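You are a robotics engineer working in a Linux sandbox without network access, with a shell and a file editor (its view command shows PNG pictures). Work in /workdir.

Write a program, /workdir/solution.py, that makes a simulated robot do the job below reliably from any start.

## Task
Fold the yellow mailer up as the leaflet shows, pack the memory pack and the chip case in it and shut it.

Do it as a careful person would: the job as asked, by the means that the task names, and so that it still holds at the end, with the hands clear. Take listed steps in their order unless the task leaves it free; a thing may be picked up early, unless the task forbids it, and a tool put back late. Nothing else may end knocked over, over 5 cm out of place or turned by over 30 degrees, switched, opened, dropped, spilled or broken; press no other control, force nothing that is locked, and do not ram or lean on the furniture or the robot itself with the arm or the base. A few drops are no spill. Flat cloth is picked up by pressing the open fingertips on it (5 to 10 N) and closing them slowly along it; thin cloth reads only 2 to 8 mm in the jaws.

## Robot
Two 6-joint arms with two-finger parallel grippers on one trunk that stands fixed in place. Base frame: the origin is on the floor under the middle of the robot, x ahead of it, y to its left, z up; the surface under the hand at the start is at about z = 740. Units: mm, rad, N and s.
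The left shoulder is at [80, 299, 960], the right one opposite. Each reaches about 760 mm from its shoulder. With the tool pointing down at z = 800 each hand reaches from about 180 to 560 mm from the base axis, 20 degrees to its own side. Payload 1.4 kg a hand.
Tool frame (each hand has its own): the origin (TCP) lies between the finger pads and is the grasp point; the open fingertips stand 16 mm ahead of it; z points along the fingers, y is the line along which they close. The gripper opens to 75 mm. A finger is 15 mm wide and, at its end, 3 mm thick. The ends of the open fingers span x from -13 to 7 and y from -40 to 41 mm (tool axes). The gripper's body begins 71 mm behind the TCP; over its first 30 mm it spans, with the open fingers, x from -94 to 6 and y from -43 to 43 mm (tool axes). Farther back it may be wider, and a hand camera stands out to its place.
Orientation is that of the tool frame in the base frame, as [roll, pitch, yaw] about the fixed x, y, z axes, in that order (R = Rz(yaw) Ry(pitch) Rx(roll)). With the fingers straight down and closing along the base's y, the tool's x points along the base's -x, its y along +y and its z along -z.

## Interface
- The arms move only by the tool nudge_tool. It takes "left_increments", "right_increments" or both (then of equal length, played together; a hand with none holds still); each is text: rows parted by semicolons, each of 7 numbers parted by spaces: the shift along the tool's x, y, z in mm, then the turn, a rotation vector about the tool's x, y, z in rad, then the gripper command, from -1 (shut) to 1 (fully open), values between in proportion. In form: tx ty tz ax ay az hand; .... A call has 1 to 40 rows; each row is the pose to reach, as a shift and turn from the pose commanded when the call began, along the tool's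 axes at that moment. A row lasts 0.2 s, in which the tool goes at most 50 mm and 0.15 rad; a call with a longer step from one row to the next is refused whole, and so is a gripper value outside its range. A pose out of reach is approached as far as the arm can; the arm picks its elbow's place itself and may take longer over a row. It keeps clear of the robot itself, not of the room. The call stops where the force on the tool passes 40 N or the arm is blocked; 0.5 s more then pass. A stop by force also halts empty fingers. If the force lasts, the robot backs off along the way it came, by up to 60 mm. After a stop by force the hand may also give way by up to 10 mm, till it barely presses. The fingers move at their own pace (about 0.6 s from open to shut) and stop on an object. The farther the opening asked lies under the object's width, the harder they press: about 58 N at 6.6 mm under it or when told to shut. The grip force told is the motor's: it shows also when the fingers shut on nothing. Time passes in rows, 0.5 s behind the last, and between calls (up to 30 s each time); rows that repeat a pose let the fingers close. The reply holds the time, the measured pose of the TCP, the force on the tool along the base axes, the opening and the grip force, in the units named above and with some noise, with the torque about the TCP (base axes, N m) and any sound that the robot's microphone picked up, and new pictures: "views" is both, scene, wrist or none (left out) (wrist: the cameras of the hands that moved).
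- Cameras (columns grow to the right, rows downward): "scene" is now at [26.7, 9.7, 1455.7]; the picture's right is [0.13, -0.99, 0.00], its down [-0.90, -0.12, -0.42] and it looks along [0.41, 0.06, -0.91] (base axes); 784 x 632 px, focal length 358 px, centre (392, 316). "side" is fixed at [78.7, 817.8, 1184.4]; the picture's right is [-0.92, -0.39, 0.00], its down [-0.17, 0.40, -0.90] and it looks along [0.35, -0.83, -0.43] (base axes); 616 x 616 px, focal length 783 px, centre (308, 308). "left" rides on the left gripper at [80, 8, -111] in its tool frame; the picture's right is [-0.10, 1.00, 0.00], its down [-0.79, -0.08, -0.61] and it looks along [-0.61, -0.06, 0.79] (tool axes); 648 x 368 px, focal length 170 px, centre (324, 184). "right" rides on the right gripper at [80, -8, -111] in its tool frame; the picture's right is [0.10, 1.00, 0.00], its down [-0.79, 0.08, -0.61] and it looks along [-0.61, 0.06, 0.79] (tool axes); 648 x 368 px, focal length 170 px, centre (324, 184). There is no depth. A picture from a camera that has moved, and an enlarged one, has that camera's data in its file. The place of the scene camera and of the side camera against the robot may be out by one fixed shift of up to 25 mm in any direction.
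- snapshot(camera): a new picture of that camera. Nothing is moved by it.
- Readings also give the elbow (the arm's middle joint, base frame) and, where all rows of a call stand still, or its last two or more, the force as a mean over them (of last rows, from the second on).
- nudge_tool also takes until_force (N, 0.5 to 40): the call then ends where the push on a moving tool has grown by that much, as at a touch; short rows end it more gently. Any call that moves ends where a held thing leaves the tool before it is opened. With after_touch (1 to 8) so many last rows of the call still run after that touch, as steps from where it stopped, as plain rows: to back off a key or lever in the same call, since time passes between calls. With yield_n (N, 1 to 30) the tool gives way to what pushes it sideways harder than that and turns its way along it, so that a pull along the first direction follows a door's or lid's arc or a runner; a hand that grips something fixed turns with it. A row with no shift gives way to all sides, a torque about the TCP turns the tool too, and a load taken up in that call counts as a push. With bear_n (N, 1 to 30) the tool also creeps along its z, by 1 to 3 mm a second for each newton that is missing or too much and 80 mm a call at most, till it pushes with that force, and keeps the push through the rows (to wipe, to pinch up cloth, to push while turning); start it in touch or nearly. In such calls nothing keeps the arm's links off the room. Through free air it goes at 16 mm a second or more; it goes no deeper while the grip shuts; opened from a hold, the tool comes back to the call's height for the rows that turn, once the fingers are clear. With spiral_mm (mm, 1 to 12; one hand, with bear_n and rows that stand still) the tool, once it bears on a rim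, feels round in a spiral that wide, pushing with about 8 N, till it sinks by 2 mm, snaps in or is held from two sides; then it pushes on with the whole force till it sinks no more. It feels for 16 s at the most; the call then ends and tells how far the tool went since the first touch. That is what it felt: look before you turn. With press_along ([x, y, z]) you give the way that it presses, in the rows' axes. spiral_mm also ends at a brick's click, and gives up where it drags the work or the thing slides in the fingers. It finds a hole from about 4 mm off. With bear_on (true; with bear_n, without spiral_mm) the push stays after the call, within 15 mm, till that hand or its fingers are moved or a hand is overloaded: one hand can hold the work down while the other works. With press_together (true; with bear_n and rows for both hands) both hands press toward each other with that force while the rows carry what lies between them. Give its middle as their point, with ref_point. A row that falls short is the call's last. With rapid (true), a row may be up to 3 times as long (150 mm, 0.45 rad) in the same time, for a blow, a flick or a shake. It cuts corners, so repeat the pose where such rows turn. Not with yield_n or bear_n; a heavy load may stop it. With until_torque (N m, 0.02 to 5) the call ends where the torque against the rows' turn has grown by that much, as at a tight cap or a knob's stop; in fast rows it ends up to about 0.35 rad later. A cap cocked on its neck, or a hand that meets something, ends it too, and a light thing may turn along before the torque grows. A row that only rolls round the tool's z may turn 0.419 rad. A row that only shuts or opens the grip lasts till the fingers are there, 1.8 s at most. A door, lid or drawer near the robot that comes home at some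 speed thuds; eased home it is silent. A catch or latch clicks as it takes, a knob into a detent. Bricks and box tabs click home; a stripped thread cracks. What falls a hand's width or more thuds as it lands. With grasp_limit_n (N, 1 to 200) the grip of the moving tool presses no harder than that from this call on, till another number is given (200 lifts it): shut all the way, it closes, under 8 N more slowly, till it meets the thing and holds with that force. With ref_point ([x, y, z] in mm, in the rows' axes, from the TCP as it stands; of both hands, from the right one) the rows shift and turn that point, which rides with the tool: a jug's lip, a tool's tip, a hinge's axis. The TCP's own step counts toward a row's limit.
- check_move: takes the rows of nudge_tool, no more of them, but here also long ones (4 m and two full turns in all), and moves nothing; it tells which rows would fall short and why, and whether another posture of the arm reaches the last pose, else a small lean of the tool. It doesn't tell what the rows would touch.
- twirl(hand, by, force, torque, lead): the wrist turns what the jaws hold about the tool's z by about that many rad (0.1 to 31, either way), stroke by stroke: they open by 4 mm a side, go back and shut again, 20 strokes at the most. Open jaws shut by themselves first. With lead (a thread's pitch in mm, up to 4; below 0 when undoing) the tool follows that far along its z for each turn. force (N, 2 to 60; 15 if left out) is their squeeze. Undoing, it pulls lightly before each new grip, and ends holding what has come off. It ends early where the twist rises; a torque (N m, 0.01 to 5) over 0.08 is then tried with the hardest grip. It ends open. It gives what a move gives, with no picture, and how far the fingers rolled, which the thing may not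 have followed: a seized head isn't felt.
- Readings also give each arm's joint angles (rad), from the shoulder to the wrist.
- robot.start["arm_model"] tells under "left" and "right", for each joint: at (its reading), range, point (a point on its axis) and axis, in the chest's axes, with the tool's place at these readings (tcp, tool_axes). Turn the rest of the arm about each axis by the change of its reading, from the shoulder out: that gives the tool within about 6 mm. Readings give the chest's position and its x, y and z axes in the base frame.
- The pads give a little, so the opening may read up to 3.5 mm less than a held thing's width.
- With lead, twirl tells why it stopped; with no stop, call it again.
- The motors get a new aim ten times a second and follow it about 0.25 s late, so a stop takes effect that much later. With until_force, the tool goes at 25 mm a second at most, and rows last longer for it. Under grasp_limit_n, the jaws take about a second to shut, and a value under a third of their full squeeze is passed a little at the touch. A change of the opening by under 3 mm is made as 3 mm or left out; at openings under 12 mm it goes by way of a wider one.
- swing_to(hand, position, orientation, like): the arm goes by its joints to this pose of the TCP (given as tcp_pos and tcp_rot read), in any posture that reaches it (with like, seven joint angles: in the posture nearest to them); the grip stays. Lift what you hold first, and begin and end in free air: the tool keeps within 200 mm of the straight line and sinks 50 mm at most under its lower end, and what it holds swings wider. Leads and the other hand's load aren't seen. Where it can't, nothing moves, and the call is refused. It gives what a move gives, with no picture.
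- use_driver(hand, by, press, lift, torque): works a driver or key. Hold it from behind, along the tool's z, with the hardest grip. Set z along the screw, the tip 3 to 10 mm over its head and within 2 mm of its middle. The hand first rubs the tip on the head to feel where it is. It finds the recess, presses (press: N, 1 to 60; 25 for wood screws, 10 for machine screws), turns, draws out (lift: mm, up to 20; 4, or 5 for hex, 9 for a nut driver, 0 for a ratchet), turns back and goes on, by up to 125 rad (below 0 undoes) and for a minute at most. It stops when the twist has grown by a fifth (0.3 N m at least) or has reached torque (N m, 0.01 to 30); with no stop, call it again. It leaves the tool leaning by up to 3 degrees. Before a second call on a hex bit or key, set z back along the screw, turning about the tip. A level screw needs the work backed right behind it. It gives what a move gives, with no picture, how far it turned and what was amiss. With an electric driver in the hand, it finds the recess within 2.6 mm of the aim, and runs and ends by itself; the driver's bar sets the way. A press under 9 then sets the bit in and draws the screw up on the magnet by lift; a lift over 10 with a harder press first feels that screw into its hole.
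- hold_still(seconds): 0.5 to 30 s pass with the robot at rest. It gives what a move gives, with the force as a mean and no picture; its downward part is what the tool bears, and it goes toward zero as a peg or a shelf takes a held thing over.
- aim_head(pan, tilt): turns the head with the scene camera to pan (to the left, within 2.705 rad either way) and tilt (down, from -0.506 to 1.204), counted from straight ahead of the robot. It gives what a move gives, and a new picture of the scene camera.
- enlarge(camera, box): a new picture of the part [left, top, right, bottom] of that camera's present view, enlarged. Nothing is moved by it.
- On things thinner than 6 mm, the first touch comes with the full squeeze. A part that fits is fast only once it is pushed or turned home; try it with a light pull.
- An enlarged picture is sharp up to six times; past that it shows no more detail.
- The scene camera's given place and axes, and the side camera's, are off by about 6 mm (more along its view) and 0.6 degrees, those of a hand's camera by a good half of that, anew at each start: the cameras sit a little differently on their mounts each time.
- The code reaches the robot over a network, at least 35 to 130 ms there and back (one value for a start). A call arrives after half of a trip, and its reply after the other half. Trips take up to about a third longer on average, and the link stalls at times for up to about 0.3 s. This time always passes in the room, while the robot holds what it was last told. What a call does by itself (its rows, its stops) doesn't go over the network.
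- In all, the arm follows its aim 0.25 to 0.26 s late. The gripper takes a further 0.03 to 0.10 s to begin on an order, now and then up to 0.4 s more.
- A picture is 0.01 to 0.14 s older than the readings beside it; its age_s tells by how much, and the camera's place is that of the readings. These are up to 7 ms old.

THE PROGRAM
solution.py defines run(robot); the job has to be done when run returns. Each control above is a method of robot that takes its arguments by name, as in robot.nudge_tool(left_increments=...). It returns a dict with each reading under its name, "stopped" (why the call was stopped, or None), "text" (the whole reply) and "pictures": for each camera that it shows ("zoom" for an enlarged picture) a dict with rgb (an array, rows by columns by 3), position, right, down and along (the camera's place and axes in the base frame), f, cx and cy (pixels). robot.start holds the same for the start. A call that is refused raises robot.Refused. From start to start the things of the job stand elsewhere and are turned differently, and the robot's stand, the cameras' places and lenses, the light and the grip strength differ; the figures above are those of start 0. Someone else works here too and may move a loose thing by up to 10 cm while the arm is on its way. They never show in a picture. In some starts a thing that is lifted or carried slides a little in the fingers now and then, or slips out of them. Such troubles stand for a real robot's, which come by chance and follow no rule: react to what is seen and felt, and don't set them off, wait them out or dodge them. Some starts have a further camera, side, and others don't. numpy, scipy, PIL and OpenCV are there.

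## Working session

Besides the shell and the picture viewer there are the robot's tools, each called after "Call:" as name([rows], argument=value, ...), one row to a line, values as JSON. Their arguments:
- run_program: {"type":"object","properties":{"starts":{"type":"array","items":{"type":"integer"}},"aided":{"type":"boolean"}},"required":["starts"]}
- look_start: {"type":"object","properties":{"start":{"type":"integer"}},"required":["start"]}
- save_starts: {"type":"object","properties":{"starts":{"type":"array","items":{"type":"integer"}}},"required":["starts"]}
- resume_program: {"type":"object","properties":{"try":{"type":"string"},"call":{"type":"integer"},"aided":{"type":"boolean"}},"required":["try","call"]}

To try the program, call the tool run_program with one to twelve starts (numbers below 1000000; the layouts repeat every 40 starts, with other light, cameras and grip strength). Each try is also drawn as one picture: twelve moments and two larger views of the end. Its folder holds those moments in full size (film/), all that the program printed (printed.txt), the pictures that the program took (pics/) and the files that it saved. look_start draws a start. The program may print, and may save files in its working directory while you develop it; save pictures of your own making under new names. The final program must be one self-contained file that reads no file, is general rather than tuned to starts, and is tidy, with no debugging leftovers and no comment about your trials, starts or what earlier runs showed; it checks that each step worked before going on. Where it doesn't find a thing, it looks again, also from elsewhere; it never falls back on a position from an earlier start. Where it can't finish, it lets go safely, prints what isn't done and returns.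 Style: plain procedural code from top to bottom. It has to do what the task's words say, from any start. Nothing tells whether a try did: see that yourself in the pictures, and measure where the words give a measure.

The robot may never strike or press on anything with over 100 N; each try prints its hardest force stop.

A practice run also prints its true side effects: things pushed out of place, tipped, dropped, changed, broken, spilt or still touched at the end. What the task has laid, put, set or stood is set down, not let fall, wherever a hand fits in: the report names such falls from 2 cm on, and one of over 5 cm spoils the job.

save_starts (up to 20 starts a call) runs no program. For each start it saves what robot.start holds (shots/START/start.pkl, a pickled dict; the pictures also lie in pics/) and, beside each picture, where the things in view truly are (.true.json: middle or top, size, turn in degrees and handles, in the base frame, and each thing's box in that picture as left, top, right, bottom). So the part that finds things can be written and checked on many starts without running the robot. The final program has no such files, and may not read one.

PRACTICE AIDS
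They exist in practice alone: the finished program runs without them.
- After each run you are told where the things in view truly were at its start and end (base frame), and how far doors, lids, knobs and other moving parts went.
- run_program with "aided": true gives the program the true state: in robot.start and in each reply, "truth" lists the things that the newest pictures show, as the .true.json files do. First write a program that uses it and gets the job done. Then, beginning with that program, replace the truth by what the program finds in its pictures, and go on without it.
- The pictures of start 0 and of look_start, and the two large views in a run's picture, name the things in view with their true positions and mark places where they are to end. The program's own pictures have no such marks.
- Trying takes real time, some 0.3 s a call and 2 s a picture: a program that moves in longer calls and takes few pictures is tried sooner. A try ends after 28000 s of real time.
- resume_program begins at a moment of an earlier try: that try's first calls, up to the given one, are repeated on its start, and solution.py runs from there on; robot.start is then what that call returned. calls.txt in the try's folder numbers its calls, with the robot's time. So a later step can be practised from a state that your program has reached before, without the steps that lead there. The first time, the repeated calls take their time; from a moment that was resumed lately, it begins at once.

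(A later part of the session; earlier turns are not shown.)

```bash
cd /workdir; ls; wc -l src/*; cat src/f_steps.py
```

```text
__pycache__
dev
pics
runs
shots
solution.py
src
start0
t
  353 src/a_base.py
  139 src/b_model.py
  103 src/c_vision.py
  228 src/d_look.py
   89 src/e_cal.py
  626 src/f_steps.py
  148 src/g_run.py
 1686 total


# ---------------------------------------------------------------- moving the mailer

FAR_LIMIT = 612    # the leaflet stands behind this
BLANK_MIDDLE = 45 * V
FLAP_SPOTS = [(u, 0, 1.4) for u in (-185, -150, 150, 185)]
BLANK_SPOTS = FLAP_SPOTS + [(u, v, 1.4) for u, v in both_halves(
    [(55, -80), (120, 0), (50, 0), (55, 81), (50, 135), (50, 185), (35, 235)])]


def ease(hand, T):
    """How far (rad) the arm stays from its limits at this pose; below zero where it cannot get there."""
    arm = arms[hand]
    q = joints_for(arm, T)
    if q is None or (T @ arm["mount"])[0, 3] < 200:    # nearer, the camera would meet the robot's base plate
        return -1
    return min(*(q - arm["range"][:, 0]), *(arm["range"][:, 1] - q), q[2] - 0.3)


def drag_pose(hand, point):
    """A hand with shut fingers on this point, leaning the more toward its shoulder the farther out that is."""
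    way = np.array([80, -300 * SIDE[hand], point[2]]) - point
    lean = np.interp(np.linalg.norm(way), [310, 400, 520], [0, 10, 28])
    toward = np.degrees(np.arctan2(way[1], way[0])) + 25 * SIDE[hand]
    return pose(point, leaning(lean, toward, -SIDE[hand] * np.interp(point[0], [250, 380], [100, 170])))


def usable_spots(hand, goal, spots):
    """The spots that a hand can keep pressed while the blank slides to this goal, each with its track."""
    tracks = np.array([carry(blend(world["box"], goal, t), spots) for t in (0, 0.5, 1)]).swapaxes(0, 1)
    return [(spot, track) for spot, track in zip(spots, tracks) if track[:, 0].min() > world["near limit"]
            and all(ease(hand, drag_pose(hand, point)) > 0.35 for point in track[::2])]


def drag_spots(goal, spots):
    """The spots for the left and the right hand from which the blank is best dragged to this goal, or None."""
    pairs = []
    for (left, a), (right, b) in product(*(usable_spots(hand, goal, spots) for hand in HANDS)):
        xs = np.c_[a[:, 0], b[:, 0]]
        room = np.min(a[:, 1] - b[:, 1] - np.interp(xs, [250, 380], [150, 88]).sum(1))
        if room > 0:
            pairs.append((min(room, 80) - 0.4 * np.abs(xs - 400).max(), left, right))
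    return dict(zip(HANDS, max(pairs)[1:])) if pairs else None


def plan_drag(target):
    """How far toward a pose one stroke takes the blank, and the spot to press for each hand that takes part."""
    start = world["box"]
    spots = BLANK_SPOTS if max(world["folds"]["front"], world["folds"]["back"]) < 12 else FLAP_SPOTS
    for share in (1, 0.7, 0.5, 0.35, 0.2):
        goal = blend(start, target, share)
        if share < 1:
            goal[0, 3] -= max(0, carry(goal, BLANK_POINTS)[:, 0].max() - FAR_LIMIT)
        if close(start, goal, 170, 46) and (chosen := drag_spots(goal, spots)):
            return goal, chosen
    # What both hands cannot reach, the nearer one pulls in by a spot near its middle.
    hand, way = "left" if start[1, 3] > 0 else "right", target[:3, 3] - start[:3, 3]
    goal = pose(way * min(0.7, 110 / np.linalg.norm(way))) @ start
    usable = [spot for spot, _ in usable_spots(hand, goal, spots)]
    if not usable:
        raise Trouble("the mailer lies out of reach")
    leading = BLANK_MIDDLE + 40 * unit(way) @ start[:3, :3]
    return goal, {hand: min(usable, key=lambda spot: np.linalg.norm(spot - leading))}


def drag(target):
    """Press the blank with the fingers and slide it toward a pose, as far as one stroke goes."""
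    goal, chosen = plan_drag(target)
    ways, press = {}, np.r_[-12 * UP, 0, 0, 0]
    for hand, spot in chosen.items():
        track = [carry(blend(world["box"], goal, t), spot) for t in (0, 0.1, 0.55, 1)]
        ways[hand] = [Stance(drag_pose(hand, track[0]), press, 0)]
        for a, b in zip(track, track[1:]):
            pull = 7 * (b - a) / (np.linalg.norm(b - a) + 0.1)
            ways[hand].append(Stance(drag_pose(hand, b), press + np.r_[pull, 0, 0, 0], 0))
    swing({hand: moved(hand, way[0], (0, 0, 70))[0] for hand, way in ways.items()})
    move({hand: moved(hand, way[0], (0, 0, 14)) for hand, way in ways.items()})
    move({hand: moved(hand, way[0], (0, 0, 0)) + way[:1] for hand, way in ways.items()}, 30)
    move({hand: way[1:] for hand, way in ways.items()}, 50)
    follow({hand: way[-1:] * 3 for hand, way in ways.items()})
    world["box"] = goal
    relax(*ways)
    move({hand: moved(hand, aim(hand), (0, 0, 0), (0, 0, 70)) for hand in ways})
    rest(*ways)


def front_pinch(hand, jaws, force=0):
    angle = world["folds"]["front"]
    axes = spin(np.radians(90 - angle) * U) @ leaning(50, 0, 0)
    return stance(hand, 44 * U + FRONT_CREASE + 45 * ray(-V, angle), axes, -force * UP, jaws)


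def hold_front(hand):
    """Take the mailer by its front wall, slide it to where it is folded and hold it down there."""
    approach(hand, drawn_back(front_pinch(hand, 36), 42), (115, 0, 40), (0, 0, 0))
    settle(hand)
    go(hand, [front_pinch(hand, 36)], 60)
    grip(hand, 0)
    if arms[hand]["gap"] < 0.5:
        raise Trouble("the front wall was missed")
    world["box"] = WORK
    follow({hand: [front_pinch(hand, 0, 0.5)]})
    drop_trim(hand)


def let_go_front(hand):
    go(hand, [aim(hand)], 60)
    grip(hand, 26)
    go(hand, [drawn_back(aim(hand), 42)])
    leave(hand, (115, 0, 40))


def bring_back():
    """Put the mailer back where it is folded."""
    def room(hand):
        pinch = front_pinch(hand, 0)
        return min(ease(hand, step.pose) for step in moved(hand, drawn_back(pinch, 42), (0, 0, 0), (115, 0, 40)))

    if world["folds"]["back"] < 60:
        drag(WORK)
    else:
        hand = max(HANDS, key=room)
        hold_front(hand)
        let_go_front(hand)


# ---------------------------------------------------------------- front and back wall

def pin(hand, point, axes, force, *shifts):
    """Hold the card down on the table with shut fingers."""
    down = stance(hand, point, axes, -force * UP)
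    approach(hand, down, *shifts, (0, 0, 9))
    go(hand, moved(hand, down, (0, 0, 0)) + [down], 30)


def pin_flap(hand):
    pin(hand, [140, -12, 1.4], leaning(28, 0, -90), 18, (20, 0, 70))


def lift_floor():
    """With the back wall pinned, tip the floor up by a finger pad pressed against the front edge."""
    def pinning(*push):
        return stance("left", [-6, 94, 1.4], leaning(28, 45, -36), push)

    def pad(point, push):
        return stance("right", point + 24 * U - 1.4 * UP, leaning(5, -90, 0), push, jaws=60, finger=1)

    def edge(angle, inward, upward):
        push = -inward * (ray(-V, angle + min(4, angle / 3.75)) + 0.04 * U) + upward * ray(-V, angle + 90)
        return pad(BACK_CREASE + 161.8 * ray(-V, angle), push)

    down = dict(left=pinning(0, 0, -16), right=pad(-117 * V, -3 * UP))
    swing({hand: moved(hand, down[hand], (0, 0, 60))[0] for hand in HANDS})
    move({hand: moved(hand, down[hand], (0, 0, 9)) for hand in HANDS})
    move({hand: moved(hand, down[hand], (0, 0, 0)) + [down[hand]] for hand in HANDS}, 30)
    move(dict(left=[pinning(0, -4, -16)], right=[edge(0, 10, -3)]), 30)
    go("right", [edge(0, 10, 0), edge(5, 10, 0.8), edge(10, 10, 1.6), edge(15, 10, 2.2), edge(25, 10, 2.2),
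                 edge(35, 9, 2), edge(45, 8, 1.8)], 70)
    back = [edge(35, 5, 1), edge(25, 2, 0), edge(22, 0, 0)]
    move(dict(left=[down["left"]], right=back + moved("right", back[-1], (0, -15, 0))), 70)


def start_walls():
    """Break the creases of the front and the back wall, and set the mailer down square to the robot."""
    def pinch(floor, wall, along=38, push=(0, 0, 0), lever=(0, 0, 0), jaws=0):
        point = 45 * U + BACK_CREASE + 103 * ray(-V, floor) + along * ray(-V, wall)
        return stance("right", point, leaning(90 - wall, -90, 0), push, jaws, lever=lever)

    lift_floor()
    go("right", moved("right", pinch(16, 38, jaws=OPEN), (0, -25, 35), (0, -25, -5), (0, 0, 0)))
    grip("right", 0)
    if arms["right"]["gap"] < 0.5:
        raise Trouble("the front wall was missed")
    go("right", [pinch(floor, wall, push=2.1 * ray(-V, floor + 90))
                 for floor, wall in ((30, 40), (45, 46), (60, 54), (76, 68), (88, 80))], 60)
    wait(2)
    go("right", [pinch(76, 72, push=2.1 * ray(-V, 166)), pinch(62, 64, push=2.1 * ray(-V, 152)), pinch(52, 60)], 60)
    go("left", moved("left", aim("left"), (0, 0, 0), (15, 0, 25), (110, 10, 110)))
    go("right", [pinch(floor, wall, push=-2.9 * UP, lever=-103 * ray(-V, floor) - 38 * ray(-V, wall))
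                 for floor, wall in ((40, 62), (28, 66), (16, 74), (8, 80), (1, 90))], 60)
    rest("left")
    start, way = world["box"], []
    for share in (0.25, 0.5, 0.75, 1):
        world["box"] = blend(start, WORK, share)
        way.append(pinch(1, 90))
    go("right", way + [pinch(0, 90, push=-UP), pinch(0, 75), pinch(0, 58, push=-UP)], 80)
    grip("right", 40)
    go("right", [pinch(0, 58, along=80, jaws=40)])
    leave("right", (120, 0, 30))


def overfold_back(hand):
    """Lift the lid by the tuck flap's edge and push the back wall far past upright, so that it springs back to it."""
    def behind(angle, u, along, off, lean=45, toward=12, force=0):
        point = u * U + BACK_CREASE + along * ray(V, angle) + off * ray(V, angle - 90)
        return stance(hand, point, leaning(lean, toward, -90), force * ray(V, angle + 90))

    now = max(42, world["folds"]["back"] + 2)
    approach(hand, behind(now, 150, 172, 32, 62, -15), (30, -70, 30), (0, 0, 0))
    go(hand, [behind(now, 58, 172, 32, 62, -15)], 80)
    push = [(55, 58, 172, 20, 62, -15, 1), (70, 56, 168, 15, 60, -10, 1.1), (85, 52, 152, 9, 54, 3, 1.2),
            (100, 44, 125, 7, 48, 10, 1.5), (115, 40, 76, 6, 42, 12, 2.2), (128, 34, 43, 5, 32, 12, 3.6)]
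    go(hand, [behind(*step) for step in push if step[0] > now], 60)
    go(hand, [behind(138, 30, 44, 4.5, 24, force=6), behind(150, 30, 45, 4.5, 22, force=16)], 40)
    wait(5)
    go(hand, [behind(138, 30, 48, 5, 24, force=3), behind(125, 36, 60, 7, 35), behind(112, 40, 85, 8),
              behind(100, 40, 105, 8), behind(84, 50, 112, 10, toward=0), behind(84, 160, 112, 10, toward=-5)], 60)
    leave(hand, (50, -100, 20))


def front_wall_stance(hand, angle, u, force=0):
    point = u * U + FRONT_CREASE + np.interp(angle, [120, 150], [48, 52]) * ray(-V, angle) + 4.5 * ray(-V, angle - 90)
    return stance(hand, point, leaning(20, -10, 0), force * ray(-V, angle + 90))


def overfold_front(hand):
    """Push the front wall far past upright, so that it springs back to upright."""
    now = world["folds"]["front"]
    approach(hand, front_wall_stance(hand, now - 16, 22), (130, 0, 90), (0, 0, 60), (0, 0, 0))
    push = [(55, 0), (75, 1), (90, 2), (105, 3), (120, 3.5), (135, 4), (150, 16)]
    go(hand, [front_wall_stance(hand, angle, 22, force) for angle, force in push if angle > now], 60)
    wait(4)
    go(hand, [front_wall_stance(hand, angle, 22, force)
              for angle, force in ((135, 2), (120, 0), (100, 0), (80, 0), (68, 0))], 60)
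    leave(hand, (0, 0, 50), (150, 0, 70))


def raise_walls():
    pin_flap("left")
    if world["folds"]["back"] < 74:
        overfold_back("right")
    if world["folds"]["front"] < 74:
        overfold_front("right")
    leave("left", (20, 0, 70))


def square_walls(hand):
    """Push the front and the back wall fully upright, where the friction of their creases keeps them."""
    def behind(angle, force=0):
        point = 76 * U + BACK_CREASE + 32 * ray(V, angle) + 6 * ray(V, angle - 90)
        return stance(hand, point, leaning(58, 8, -90), force * ray(V, angle + 90))

    pin_flap(OTHER[hand])
    approach(hand, behind(48), (100, -50, 60), (55, 0, 10), (0, 0, 0))
    go(hand, [behind(60), behind(75, 0.7), behind(90, 1.2), behind(95, 1.5), behind(95, 1.5)], 60)
    go(hand, [behind(75)] + moved(hand, behind(70), (60, 0, 10), (70, -90, 70)))
    go(hand, moved(hand, front_wall_stance(hand, 48, 55), (0, 0, 45), (0, 0, 0)))
    go(hand, [front_wall_stance(hand, angle, 55, force)
              for angle, force in ((60, 0), (75, 0.4), (90, 0.9), (95, 1.2), (95, 1.2), (70, 0))], 60)
    leave(hand, (0, 0, 45), (130, 20, 60))
    leave(OTHER[hand], (20, 0, 70))


# ---------------------------------------------------------------- ears

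def ear_stance(hand, wall, angle, height, axes, force, off):
    """A finger behind an ear of the front or back wall that is folded by this angle."""
    way, rise = dict(front=-V, back=V)[wall], min(80, world["folds"][wall])
    c, s = np.cos(np.radians(angle)), np.sin(np.radians(angle))
    along, normal = c * U + s * ray(way, rise + 90), c * ray(way, rise + 90) - s * U
    point = 87.5 * U + 51.5 * way + height * ray(way, rise) + 34 * along - off * normal
    return stance(hand, point, axes, force * normal)


def fold_front_ear(hand):
    def ear(angle, force=0, off=6):
        toward = np.interp(angle, [0, 60, 120], [-28, -12, 0])
        return ear_stance(hand, "front", angle, 18, leaning(46, toward, toward / 2), force, off)

    before = ear(-7, off=18)
    approach(hand, before, (30, 0, 70), (0, 0, 15))
    go(hand, moved(hand, before, (0, 0, 5)) + [ear(angle, 1.1) for angle in (*range(0, 151, 15), 160)], 60)
    wait(3)
    go(hand, [ear(angle) for angle in (140, 120, 100, 82)], 80)
    leave(hand, (50, 0, 20), (90, 0, 70))


def fold_back_ear(hand):
    """The first stroke comes from behind the ear, the second from the front of the wall."""
    def first(angle, force=0, off=6):
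        return ear_stance(hand, "back", angle, 22, leaning(55, np.interp(angle, [30, 100], [0, -20]), -95), force, off)

    def second(angle, force=0, off=6):
        axes = leaning(np.interp(angle, [110, 160], [46, 38]), np.interp(angle, [110, 160], [-32, -50]), -18)
        return ear_stance(hand, "back", angle, 22, axes, force, off)

    approach(hand, first(-15, off=26), (70, -60, 60), (45, 0, 10), (0, 0, 0))
    go(hand, [first(angle, 1.1) for angle in range(0, 106, 15)], 60)
    go(hand, [first(80), first(50)] + moved(hand, first(50), (45, -10, 10))
       + moved(hand, second(40, off=12), (45, -10, 10), (0, 0, 0)))
    go(hand, [second(angle, 1) for angle in (*range(60, 151, 15), 160)], 60)
    wait(3)
    go(hand, [second(angle) for angle in (140, 120, 100, 82)], 80)
    leave(hand, (50, 0, 20), (90, -20, 70))


def fold_ears(hand):
    pin_flap(OTHER[hand])
    if world["folds"][hand + " front ear"] < 78:
        fold_front_ear(hand)
    if world["folds"][hand + " back ear"] < 78:
        fold_back_ear(hand)
    leave(OTHER[hand], (20, 0, 70))


# ---------------------------------------------------------------- side walls

def lift_flaps():
    """Squeeze the ends of the two side flaps toward each other and take them up, so that they stay off the table."""
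    def edge(hand, angle, inward, upward):
        push = -inward * ray(U, angle + min(4, angle / 3.75)) + upward * ray(U, angle + 90)
        point = SIDE_CREASE + 125 * ray(U, angle) - 1.4 * UP
        return stance(hand, point, leaning(8 + angle / 5, 0, -90), push, jaws=50, finger=-1)

    down = {hand: stance(hand, [225, 0, -1.4], leaning(8, 0, -90), -3 * UP, jaws=50, finger=-1) for hand in HANDS}
    swing({hand: moved(hand, down[hand], (0, 0, 60))[0] for hand in HANDS})
    move({hand: moved(hand, down[hand], (0, 0, 10)) for hand in HANDS})
    move({hand: moved(hand, down[hand], (0, 0, 0)) + [down[hand], edge(hand, 0, 6, -3)] for hand in HANDS}, 30)
    steps = [(0, 6, 0), (5, 6, 0.4), (10, 6, 0.8), (15, 6, 1.2), (25, 5.5, 1.5), (38, 4.5, 1.5)]
    move({hand: [edge(hand, *step) for step in steps] for hand in HANDS}, 70)
    move({hand: [edge(hand, 28, 3, 0.5), edge(hand, 18, 1, 0)]
          + moved(hand, edge(hand, 15, 0, 0), (0, 0, 0), (20, 0, 0), (30, 0, 50)) for hand in HANDS}, 70)
    rest(*HANDS)


def stroke_wall(hand):
    """Pinch a rolled side wall shut and stroke it downward, again and again till its tab clicks into the slot."""
    def astride(height, jaws, down=0):
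        return stance(hand, [87.4, -5, height], leaning(31, -90, -90), -down * UP, jaws)

    clicks = world["clicks"]
    for jaws in 3 * (7.5, 8, 7):
        go(hand, [astride(20, arms[hand]["jaws"] - 4)], 50)
        # The pads have to slide. Jaws that shut in one go would bite too hard for that.
        grip(hand, jaws + 3.5)
        grip(hand, jaws)
        go(hand, [astride(17, jaws, 6)] + 5 * [astride(10, jaws, 12)] + [astride(9, jaws)], 20)
        if world["clicks"] > clicks:
            break
        grip(hand, 20)


def roll_wall(hand):
    """Raise a side flap, roll its inner wall over the ears and stroke it down till its tab is in the slot."""
    def under(angle, force=0):
        point = SIDE_CREASE + 108 * ray(U, angle) + 5 * ray(U, angle - 90) - 12 * V
        axes = leaning(np.interp(angle, [10, 90], [52, 38]), np.interp(angle, [10, 90], [-5, -36]), -100)
        return stance(hand, point, axes, force * ray(U, angle + 90))

    def over(angle, along, force, jaws, down=0):
        off = np.interp(angle, [90, 130, 240], [8, 5, 4])
        point = np.array([87.5, -14, 59]) + along * ray(U, angle) + off * ray(U, angle - 90)
        axes = leaning(np.interp(angle, [90, 170], [38, 32]), np.interp(angle, [90, 135, 180], [-40, -70, -88]),
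                       np.interp(angle, [90, 200], [-100, -90]))
        return stance(hand, point, axes, force * ray(U, angle + 90) - down * UP, jaws, finger=1)

    def outside(angle, tilt, jaws, force=0, down=0):
        point = SIDE_CREASE + 44 * ray(U, angle) + 3 * ray(U, angle - 90) - 14 * V
        axes = leaning(np.interp(tilt, [0, 20, 45], [32, 35, 48]), np.interp(tilt, [0, 20, 45], [-88, -58, -25]), -92)
        return stance(hand, point, axes, force * ray(U, angle + 90) - down * UP, jaws, finger=-1)

    folds = world["folds"]
    pin(OTHER[hand], [36, -13, 1.4], leaning(29, -44, -53), 13, (170, -30, 130), (30, -15, 110), (10, -5, 60))
    if folds[hand + " top"] + folds[hand + " inner"] < 65:
        approach(hand, under(6), (55, 0, 50), (35, 0, 6))
        go(hand, [under(8)] + [under(angle, 1.5) for angle in (20, 35, 50, 65, 80)], 60)
        follow({hand: [over(100, 42, 1.5, 0), over(120, 42, 2.6, 14), over(140, 40, 3.2, 32), over(160, 37, 4, 52),
                       over(180, 33, 4.5, 56), over(200, 31, 4.5, 52, 1), over(220, 32, 4, 44, 2)]})
    else:
        # A wall that has sprung open is set upright by one finger, and its inner wall brought down by the other.
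        approach(hand, outside(50, 45, OPEN), (90, 0, 50), (30, 0, 5))
        go(hand, [outside(50, 45, OPEN), outside(70, 45, OPEN, 1.5), outside(90, 45, OPEN, 2.5)], 60)
        follow({hand: [outside(90, 32, 58, 2.5), outside(90, 20, 46, 1.5, 2), outside(90, 10, 42, 0, 3.5),
                       over(220, 32, 4, 44, 2)]})
    drop_trim(hand)
    stroke_wall(hand)
    grip(hand, 35)
    leave(hand, (0, -10, 75), (120, -10, 90))
    leave(OTHER[hand], (5, 0, 30), (15, -10, 80), (200, -30, 130))


def press_wall(hand):
    """Press a rolled side wall down by its top till it clicks."""
    def top(force):
        return stance(hand, [84.5, -10, 61], leaning(0, 0, -8), -force * UP)

    approach(hand, top(0), (90, 0, 50), (0, 0, 25), (0, 0, 8))
    settle(hand)
    go(hand, [top(0), top(22), top(22)], 30)
    leave(hand, (0, 0, 20), (120, 0, 60))


# ---------------------------------------------------------------- packing

def grasp_on(item, lean):
    """The pose of the fingertips in the frame of an item that they hold."""
    return pose([item["along"], 0, 3 + 0.08 * abs(lean)], leaning(lean, 0, 0))


def raised(T, height, jaws):
    return Stance(pose(height * UP) @ T, NO_PUSH, jaws)


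def best_grasp(item, where, leans):
    """The item's frame and the grasp on it that suit the arm best; None if there are none."""
    options = [(where @ twist([0, 0, 0, 0, 0, flip]), grasp_on(item, lean), abs(lean))
               for flip in (0, np.pi) for lean in leans]
    scores = [min(0.5, *(ease(item["hand"], pose(height * UP) @ frame @ grasp) for height in (0, 85))) - lean / 1000
              for frame, grasp, lean in options]
    return options[np.argmax(scores)][:2] if max(scores) > 0.1 else None


def pick_up(name, where, leans):
    """Take an item by its sides and lift it a little; gives the grasp."""
    item = ITEMS[name]
    hand = item["hand"]
    for _ in range(4):
        choice = best_grasp(item, where, leans)
        if choice is None:
            raise Trouble("the %s lies out of reach" % name)
        frame, grasp = choice
        swing({hand: raised(frame @ grasp, 70, OPEN)})
        go(hand, [raised(frame @ grasp, 35, OPEN)])
        where = see_item_from(hand, name, 60)
        if where is not None and np.linalg.norm(where[:3, 3] - frame[:3, 3]) < 15:
            break
        leave(hand, (0, 0, 35))
        where = find_item(name)
    else:
        raise Trouble("the %s does not lie still" % name)
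    T = nearest_turn(where, frame) @ grasp
    go(hand, [raised(T, 20, OPEN)])
    settle(hand)
    go(hand, [raised(T, 0, OPEN)], 40)
    grip(hand, 0, force=30)
    go(hand, [raised(T, 28, 0)], 60)
    check_hold(name)
    return grasp


def nearest_turn(where, like):
    """Of an item's two frames, the one that is turned most like another."""
    return where if where[:3, 0] @ like[:3, 0] > 0 else where @ twist([0, 0, 0, 0, 0, np.pi])


def check_hold(name):
    item = ITEMS[name]
    if abs(arms[item["hand"]]["gap"] - item["size"][1] + 1.5) > 5:
        raise Trouble("the %s is not in the hand" % name)


def set_down(name, T):
    hand = ITEMS[name]["hand"]
    settle(hand)
    go(hand, [raised(T, 7, 0)], 40)
    go(hand, [raised(T, 0, 0), Stance(T, np.r_[-1.5 * UP, 0, 0, 0], 0)], 20)
    go(hand, [raised(T, 0, 0)])
    grip(hand, ITEMS[name]["size"][1] + 8)


def in_the_way(name, where, margin=0):
    """Whether an item lies where the blank will pass or the hands will work."""
    length, width, _ = ITEMS[name]["size"]
    corners = carry(where, [(x * length / 2, y * width / 2, 0) for x in (-1, 0, 1) for y in (-1, 1)])
    swept = np.vstack([carry(blend(world["box"], ASKEW, t), BLANK_POINTS) for t in np.linspace(0, 1, 6)])
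    nearest = np.linalg.norm(corners[:, None, :2] - swept[:, :2], axis=2).min()
    return np.abs(corners[:, 1]).min() < 265 + margin or (world["folds"]["back"] < 20 and nearest < 12 + margin)


def park(name, where):
    """Put an item where it is out of the way and easy to take."""
    hand = ITEMS[name]["hand"]
    for y in (370, 410, 450, 480):
        spot = flat_pose(410, -y * SIDE[hand], 180, height=0)
        if not in_the_way(name, spot, 12):
            break
    grasp = pick_up(name, where, (0, 15, -15, 30, -30))
    go(hand, [raised(spot @ grasp, 22, 0)])
    check_hold(name)
    set_down(name, spot @ grasp)
    leave(hand, (0, 0, 70))


def pack(name):
    """Put an item in its place in the mailer; the hand leans forward to clear the lid."""
    item = ITEMS[name]
    hand = item["hand"]
    where = find_item(name)
    if best_grasp(item, where, [item["lean"]]) is None:
        park(name, where)
        where = find_item(name)
    grasp = pick_up(name, where, [item["lean"]])
    tilt = np.radians(item["tilt"])
    place = pose(item["place"] + item["size"][1] / 2 * np.sin(tilt) * UP,
                 spin(tilt * U) @ spin(np.radians(item["turn"]) * UP))
    end = Stance(world["box"] @ place @ grasp, NO_PUSH, 0)
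    floor = -item["place"][2]
    swing({hand: moved(hand, end, (215, -20, floor + 34))[0]})
    check_hold(name)
    # The way over the wall leaves room for an item that has slid in the fingers.
    go(hand, moved(hand, end, (175, -20, floor + 88), (20, -16, floor + 88), (0, -6, floor + 70), (0, -6, 24)))
    check_hold(name)
    set_down(name, end.pose)
    leave(hand, (0, -3, 12), (0, -16, 45), (0, -20, 70), (220, -40, 100))


# ---------------------------------------------------------------- wings, tuck flap and lid

LID_CREASE = np.array([0, 51.5, 59.1])


def lid_angle():
    """How far the lid leans forward from upright."""
    return world["folds"]["back"] + world["folds"]["lid"] - 90


def fold_wing(hand):
    """Pinch a wing of the lid and turn it forward, then push it on far inward with the outer finger."""
    def wing(angle, jaws=0, finger=0, force=0):
        turn = min(angle, 88)
        inward = bearing(-angle - 90)
        point = LID_CREASE + [79.2, 0, 61] + 38 * bearing(-angle) - abs(finger) * (1.4 + (angle - turn) / 17) * inward
        return stance(hand, point, leaning(40, -turn, -turn), force * inward, jaws, finger)

    now = max(0, world["folds"][hand + " wing"])
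    hold_front(OTHER[hand])
    go(OTHER[hand], [front_pinch(OTHER[hand], 0, 7)], 40)
    approach(hand, drawn_back(wing(now, 44), 40), (90, -30, 10), (0, 0, 0))
    go(hand, [wing(now, 44)], 60)
    grip(hand, 0)
    if arms[hand]["gap"] < 0.5:
        raise Trouble("the wing was missed")
    go(hand, [wing(angle) for angle in range(13, 89, 15) if angle > now], 80)
    wait(1)
    go(hand, [wing(88, 24, -1, 1.5)], 20)
    go(hand, [wing(angle, 24, -1, force) for angle, force in ((102, 1.8), (120, 2.2), (137, 2.7), (152, 3.2))], 40)
    wait(4)
    go(hand, [wing(angle, 24, -1) for angle in (135, 115, 95, 80)] + [drawn_back(wing(80, 24, -1), 45)], 80)
    leave(hand, (100, 0, 0))
    let_go_front(OTHER[hand])


def fold_tuck(hand):
    """Pinch the tuck flap and bend it forward."""
    def pinch(lid, angle, along=33, force=0, jaws=0):
        point = LID_CREASE + 99.8 * ray(-V, 90 - lid) + along * ray(-V, 90 - angle) + 25 * U
        return stance(hand, point, spin(np.radians(angle) * U) @ leaning(22, 0, 0), force * (0.1 * V - 0.9 * UP), jaws)

    lid = lid_angle()
    now = max(0, lid + world["folds"]["tuck"])
    approach(hand, pinch(lid, now, jaws=60), (170, -20, 0), (110, 0, 0), (0, 0, 0))
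    settle(hand)
    grip(hand, 0)
    if arms[hand]["gap"] < 0.5:
        raise Trouble("the tuck flap was missed")
    go(hand, [pinch(8, angle, force=5) for angle in (max(now, 10), 25, 45, 65, 80) if angle >= now], 60)
    wait(3)
    go(hand, [pinch(8, 66, force=3), pinch(8, 50)], 60)
    grip(hand, 40)
    go(hand, [pinch(8, 50, 75, jaws=40)])
    leave(hand, (130, -10, 0))


def astride_tuck(hand, lid, tuck, along, forward=0, down=0, jaws=None):
    """One finger on the tuck flap, this far along it, and the other behind the lid; the hand tilts with the lid."""
    tilt = max(0, lid - 30)
    ridge = LID_CREASE + 99.8 * ray(-V, 90 - lid) + 1.4 / np.cos(np.radians(tuck / 2)) * ray(-V, 180 - lid - tuck / 2)
    slope, bend = np.radians([lid - tilt, lid - tilt + tuck])
    jaws = jaws or along * np.cos(bend) * (np.tan(bend) - np.tan(slope))
    point = ridge + along * ray(-V, 90 - lid - tuck) + 15 * U + jaws / 2 * ray(V, tilt) + 1.5 * ray(-V, 90 - tilt)
    return stance(hand, point, spin(np.radians(tilt) * U) @ leaning(22, 0, 0), forward * V - down * UP, jaws)


def on_lid(hand, lid, force, tilt=0, jaws=44):
    """The rear finger on top of the lid."""
    point = LID_CREASE + 70 * ray(-V, 90 - lid) + 1.4 * ray(V, lid) + 15 * U + 1.5 * ray(-V, 90 - tilt)
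    axes = spin(np.radians(tilt) * U) @ leaning(22, 0, 0)
    return stance(hand, point - jaws / 2 * ray(V, tilt), axes, -force * ray(V, lid), jaws)


def lower_upright_lid(hand):
    """With open jaws astride its crease, bend the tuck flap in and bring the lid down till the flap is inside."""
    approach(hand, astride_tuck(hand, 5, 42, 33, jaws=38), (130, -10, 10), (30, -10, 25), (0, 0, 10))
    steps = [(6, 50, 0.3, 1), (9, 65, 1, 3), (12, 85, 2, 4.5), (14, 102, 2.3, 5)]
    follow({hand: [astride_tuck(hand, lid, tuck, 33, forward, down, 38) for lid, tuck, forward, down in steps]})
    drop_trim(hand)
    go(hand, [astride_tuck(hand, 18, 117, 32.5, 0.2, 4)], 60)
    wait(4)
    steps = [(25, 5), (32, 5), (40, 4.5), (49, 4), (57, 4), (64, 4), (69, 4)]
    follow({hand: [astride_tuck(hand, lid, 116, 29, 0, down) for lid, down in steps]})
    ease_onto_lid(hand)


def lower_half_shut_lid(hand):
    """The same for a lid that has sprung back; this pushes the mailer away, so the other hand stands behind it."""
    lid, tuck = lid_angle(), world["folds"]["tuck"]
    pin(OTHER[hand], [10, 60, 0], leaning(42, 18, -60), 10, (150, -10, 120), (15, 12, 35))
    approach(hand, astride_tuck(hand, lid, tuck, 47), (130, -10, 25), (30, -5, 30), (0, 0, 10))
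    lid = np.interp(lid, [20, 55], [30, 52])
    steps = [(70, 46, 0.7), (85, 44, 1.7), (100, 41, 2.5), (113, 38, 2.8), (124, 35, 2.5)]
    follow({hand: [astride_tuck(hand, lid, *step, 1.5) for step in steps if step[0] > min(tuck, 100)]}, 40)
    wait(3)
    follow({hand: [astride_tuck(hand, angle, 124, 32, 1, 2.5) for angle in (40, 49, 57, 63, 67) if angle > lid]})
    ease_onto_lid(hand)
    leave(OTHER[hand], (15, 12, 35), (150, -10, 120))


def ease_onto_lid(hand):
    """Take the front finger off the tuck flap, which the front wall now holds."""
    for step in ((70, 3, 31, 34), (71.5, 3, 23, 39), (73, 3, 15, 44)):
        arms[hand]["trim"] *= 0.5
        go(hand, [on_lid(hand, *step)], 50)
    drop_trim(hand)


def shut_lid(hand):
    if lid_angle() < 20:
        lower_upright_lid(hand)
    elif lid_angle() < 64:
        lower_half_shut_lid(hand)
    else:
        approach(hand, on_lid(hand, lid_angle(), 0), (130, -10, 50), (20, 0, 40), (0, 0, 10))
    go(hand, [on_lid(hand, 82, 4), on_lid(hand, 90, 8)], 40)
    wait(6)
    leave(hand, (20, 0, 50), (150, 0, 80))
```

```bash
cd /workdir; cat src/g_run.py; cat src/b_model.py
```

```text
# ---------------------------------------------------------------- the job

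def lower_load(hand):
    """Lower what a hand holds till it rests on something, and holds the hand back."""
    try:
        while aim(hand).pose[2, 3] > max(TABLE_Z + 6, tip(hand)[2, 3] - 5):
            go(hand, [raised(aim(hand).pose, -6, 0)], 40)
    except Trouble:
        relax(hand)


def withdraw():
    """Let go of whatever the hands hold or touch and bring them back to rest."""
    relax(*HANDS)
    for hand, arm in arms.items():
        go(hand, [aim(hand)])
        if arm["jaws"] == 0 and arm["gap"] > 30:
            lower_load(hand)
        if arm["gap"] > 0.5:
            grip(hand, min(OPEN, arm["gap"] + 25))
    for hand in sorted(HANDS, key=lambda hand: -tip(hand)[2, 3]):
        here = aim(hand)
        height = here.pose[2, 3] - TABLE_Z
        if abs(here.pose[1, 3]) < 330 or height < 120:
            clear, rise = drawn_back(here, 60), max(0, 70 - height)
            for way in ([clear] + moved(hand, clear, (0, 0, rise), (130, 0, rise)), [clear]):
                try:
                    go(hand, way, 80)
                    break
                except Trouble:
                    relax(hand)
        rest(hand)


def carefully(step, *handled):
    """Do a step, which handles these creases, and look at the outcome."""
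    renew_commands()
    try:
        step()
    except (Trouble, world["robot"].Refused) as trouble:
        print("While trying to %s: %s." % (world["doing"], trouble))
        withdraw()
    look(*handled)


def is_astray():
    folds = world["folds"]
    in_place = close(world["box"], WORK, 10 if folds["back"] > 60 else 18, 4)
    return folds["front"] > 35 and folds["lid"] < 20 and not in_place


def attempt(what, step, done, handled=(), tries=3):
    """Repeat a step till it is seen to be done."""
    world["doing"] = what
    for _ in range(tries):
        if is_astray():
            carefully(bring_back)
        carefully(step, *handled)
        if done():
            return
    raise Trouble("%d tries did not do it" % tries)


def folded(least, *names):
    return lambda: all(world["folds"][name] >= least for name in names)


def flap_end_height(hand):
    return carry(panel_poses(world["folds"])[hand + " inner"], [213 * SIDE[hand], 0, 0])[2]


def is_askew():
    return close(world["box"], ASKEW, 14, 5) and carry(world["box"], BLANK_POINTS)[:, 0].max() < FAR_LIMIT


def slide_blank():
    if not is_askew():
        attempt("slide the mailer to the middle", lambda: drag(ASKEW), is_askew, tries=9)


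def get_ready():
    """Find the blank, calibrate the arms on it and bring it to where it is first folded."""
    world["doing"] = "find the mailer and calibrate the arms"
    rest(*HANDS)
    renew_commands()
    find_blank()
    sight_from(VIEWS[:4])
    centre_world()
    # Pressing is safe where the blank shows that there is table.
    world["near limit"] = np.clip(carry(world["box"], BLANK_POINTS)[:, 0].min() + 55, 240, 325)
    for name in ITEMS:
        if in_the_way(name, find_item(name)):
            attempt("put the %s aside" % name, lambda: park(name, find_item(name)),
                    lambda: not in_the_way(name, find_item(name)))
    slide_blank()
    renew_commands()
    sight_from(VIEWS[4:] + VIEWS[:2])
    attempt("feel the height of the card", touch_blank, lambda: len(arms["right"]["touches"]) >= len(TOUCHES))


def is_rolled(hand):
    folds = world["folds"]
    return folds[hand + " outer"] > 80 and folds[hand + " top"] + folds[hand + " inner"] > 145


def fold_tray():
    walls = ["front", "back"]
    ears = {hand: [hand + " front ear", hand + " back ear"] for hand in HANDS}
    flaps = {hand: [hand + " outer", hand + " top", hand + " inner"] for hand in HANDS}
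    attempt("lift the front and the back wall", lambda: start_walls() if is_askew() else drag(ASKEW),
            folded(25, *walls), walls, tries=6)
    attempt("raise the front and the back wall", raise_walls, folded(72, *walls), walls + ears["left"] + ears["right"])
    for hand in ("right", "left"):
        attempt("fold in the %s ears" % hand, lambda: fold_ears(hand), folded(76, *ears[hand]), walls + ears[hand])
    attempt("set the front and the back wall upright", lambda: square_walls("left"), folded(79, *walls), walls)
    attempt("lift the side flaps", lift_flaps, lambda: min(map(flap_end_height, HANDS)) > 12,
            flaps["left"] + flaps["right"])
    for hand in HANDS:
        attempt("roll the %s side wall" % hand, lambda: roll_wall(hand), lambda: is_rolled(hand), walls + flaps[hand])
        attempt("press the %s side wall home" % hand, lambda: (press_wall if is_rolled(hand) else roll_wall)(hand),
                lambda: is_rolled(hand), flaps[hand])


def fill_and_shut():
    for name in ITEMS:
        attempt("pack the %s" % name, lambda: pack(name), lambda: is_packed(name), tries=4)
    for hand in ("right", "left"):
        attempt("fold the %s wing" % hand, lambda: fold_wing(hand), folded(78, hand + " wing"), ["lid", hand + " wing"])
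    attempt("fold the tuck flap", lambda: fold_tuck("right"), folded(12, "tuck"), ["lid", "tuck"])
    attempt("shut the lid", lambda: shut_lid("right"), folded(82, "lid"), ["lid", "tuck"], tries=4)


def run(robot):
    set_up_arms(robot)
    try:
        get_ready()
        fold_tray()
        fill_and_shut()
    except (Trouble, robot.Refused) as trouble:
        print("Not done: could not %s, nor what comes after it: %s." % (world["doing"], trouble))
        try:
            withdraw()
        except (Trouble, robot.Refused) as trouble:
            print("The hands are not back at rest: %s." % trouble)
        return
    print("The mailer is folded, packed and shut.")


# ---------------------------------------------------------------- the mailer
# Mailer frame: origin in the middle of the floor, u to the right, v toward the lid, z up.

def both_halves(half):
    return half + [(-u, v) for u, v in half[::-1]]


def mailer_panels():
    """Each panel's parent, a point of its crease, the way it leads off from there and its flat outline."""
    panels = {
        "floor": (None, None, None, both_halves([(90.8, -51.5), (90.8, 51.5)])),
        "front": ("floor", (0, -51.5), (0, -1),
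                  both_halves([(0, -101), (7, -103.5), (10, -110.3), (87.5, -110.3), (87.5, -51.5)])),
        "back": ("floor", (0, 51.5), (0, 1), both_halves([(87.5, 51.5), (87.5, 110.6)])),
        "lid": ("back", (0, 110.6), (0, 1), both_halves([(79.2, 110.6), (79.2, 210.4)])),
        "tuck": ("lid", (0, 210.4), (0, 1),
                 both_halves([(74.7, 210.4), (74.7, 240.6), (72.6, 250.2), (63.9, 259.3), (53.7, 262.2)]))}
    ear = [(87.5, 54.5), (130.3, 54.5), (134.4, 58.6), (134.4, 92.3), (109.5, 106.6), (87.5, 108.3)]
    flaps = {
        "front ear": ("front", 87.5, [(u, -v) for u, v in ear[::-1]]),
        "back ear": ("back", 87.5, ear),
        "wing": ("lid", 79.2, [(79.2, 112.8), (87.9, 114.1), (97.1, 118.1), (107.5, 126.2), (118, 138), (129, 154.5),
                               (129, 185.4), (79.2, 202.9)]),
        "outer": ("floor", 90.8, [(90.8, -52.9), (149.8, -52.9), (149.8, 52.9), (90.8, 52.9)]),
        "top": ("outer", 149.8, [(149.8, -49), (156.5, -49), (156.5, 49), (149.8, 49)]),
        "inner": ("top", 156.5, [(156.5, -49), (212.9, -45.8), (212.9, -10), (216.5, -9), (216.5, 9), (212.9, 10),
                                 (212.9, 45.8), (156.5, 49)])}
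    for hand, side in zip(HANDS, (-1, 1)):
        for name, (parent, u, outline) in flaps.items():
            panels[hand + " " + name] = (parent if parent in panels else hand + " " + parent, (side * u, 0), (side, 0),
                                         [(side * u, v) for u, v in outline[::side]])
    return panels


PANELS = mailer_panels()


def panel_poses(folds):
    """What carries each panel from the flat blank to its place at these folds (degrees), in the mailer frame."""
    poses = {}
    for name, (parent, point, way, _) in PANELS.items():
        poses[name] = np.eye(4) if parent is None else poses[parent] @ about(
            np.array([*point, 0.0]), [way[1], -way[0], 0], np.radians(folds[name]))
    return poses


def free_edges():
    """Points along the free edges of the flat blank, and the way that each edge runs with the card on its left."""
    runs = [
        [(10, -110.3), (87.5, -110.3)],
        [(87.5, -108.3), (109.5, -106.6), (134.4, -92.3), (134.4, -58.6), (130.3, -54.5)],
        [(134, -52.9), (149.8, -52.9)], [(149.8, -49), (212.9, -45.8), (212.9, -10.5)],
        [(212.9, 10.5), (212.9, 45.8), (149.8, 49)], [(149.8, 52.9), (134, 52.9)],
        [(130.3, 54.5), (134.4, 58.6), (134.4, 92.3), (109.5, 106.6), (87.5, 108.3)],
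        [(80, 112.8), (87.9, 114.1), (97.1, 118.1), (107.5, 126.2), (118, 138), (129, 154.5), (129, 185.4),
         (80, 202.9)],
        [(74.7, 210.4), (74.7, 240.6), (72.6, 250.2), (63.9, 259.3), (53.7, 262.2), (0, 262.2)],
        [(81.6, -10.8), (81.6, 10.8), (86.2, 10.8), (86.2, -10.8), (81.6, -10.8)]]
    points, tangents = [], []
    for corners in runs:
        for a, b in zip(np.array(corners), np.array(corners[1:])):
            count = max(1, int(np.linalg.norm(b - a) / 4))
            for side in (1, -1):
                for t in (np.arange(count) + 0.5) / count:
                    points.append([*((a + t * (b - a)) * [side, 1]), CARD / 2])
                    tangents.append([*(unit(b - a) * [1, side]), 0])
    return np.array(points), np.array(tangents)


BLANK_POINTS, BLANK_TANGENTS = free_edges()


# ---------------------------------------------------------------- stances
# Stances are written in the mailer frame as for the right hand, and mirrored for the left.

U, V, UP = np.eye(3)
FRONT_CREASE, BACK_CREASE, SIDE_CREASE = -51.5 * V, 51.5 * V, 90.8 * U
WORK = flat_pose(380, 0, -90)       # where the mailer is folded
ASKEW = flat_pose(380, 0, -43)      # where both hands have room for the first fold


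def ray(way, angle):
    """The level direction way, raised by this angle (degrees)."""
    return way * np.cos(np.radians(angle)) + UP * np.sin(np.radians(angle))


def bearing(angle):
    return U * np.cos(np.radians(angle)) + V * np.sin(np.radians(angle))


def leaning(lean, toward, camera):
    """The axes of a hand that leans from upright toward one bearing, with its camera toward another."""
    z = -ray(bearing(toward), 90 - lean)
    y = unit(np.cross(z, bearing(camera)))
    return np.c_[np.cross(y, z), y, z]


def stance(hand, point, axes, push=(0, 0, 0), jaws=0, finger=0, lever=(0, 0, 0), frame=None):
    """With finger 1 or -1 that finger is on the point, not the middle; the push acts lever away from there."""
    frame = world["box"] if frame is None else frame
    pad = finger * jaws / 2 * axes[:, 1]
    T, force, moment = pose(point - pad, axes), np.array(push, float), np.cross(pad + lever, push)
    if hand == "left":
        T = np.diag([-1, 1, 1, 1]) @ T @ np.diag([1, -1, 1, 1])
        force, moment = force * [-1, 1, 1], moment * [1, -1, -1]
    return Stance(frame @ T, np.r_[frame[:3, :3] @ force, frame[:3, :3] @ moment], jaws)


def moved(hand, start, *shifts):
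    """Stances without push that lie by these shifts off another."""
    shifts = [world["box"][:3, :3] @ (np.array(shift, float) * [SIDE[hand], 1, 1]) for shift in shifts]
    return [Stance(pose(shift) @ start.pose, NO_PUSH, start.jaws) for shift in shifts]


def drawn_back(start, distance):
    """The stance without push that lies this far back along the fingers."""
    return Stance(start.pose @ pose([0, 0, -distance]), NO_PUSH, start.jaws)


def rest(*hands):
    """Swing hands out to the sides, clear of the scene camera's view."""
    swing({hand: stance(hand, [385, -150, 190], leaning(0, 0, -90), frame=WORK) for hand in hands})


def approach(hand, target, *shifts):
    """Come from rest toward a stance, by way of places that lie by these shifts off it."""
    first, *others = moved(hand, target, *shifts)
    swing({hand: first})
    if others:
        go(hand, others)


def leave(hand, *shifts):
    """Stop pushing and go back to rest, by way of places that lie by these shifts off the present one."""
    drop_trim(hand)
    go(hand, moved(hand, aim(hand), (0, 0, 0), *shifts))
    rest(hand)
```

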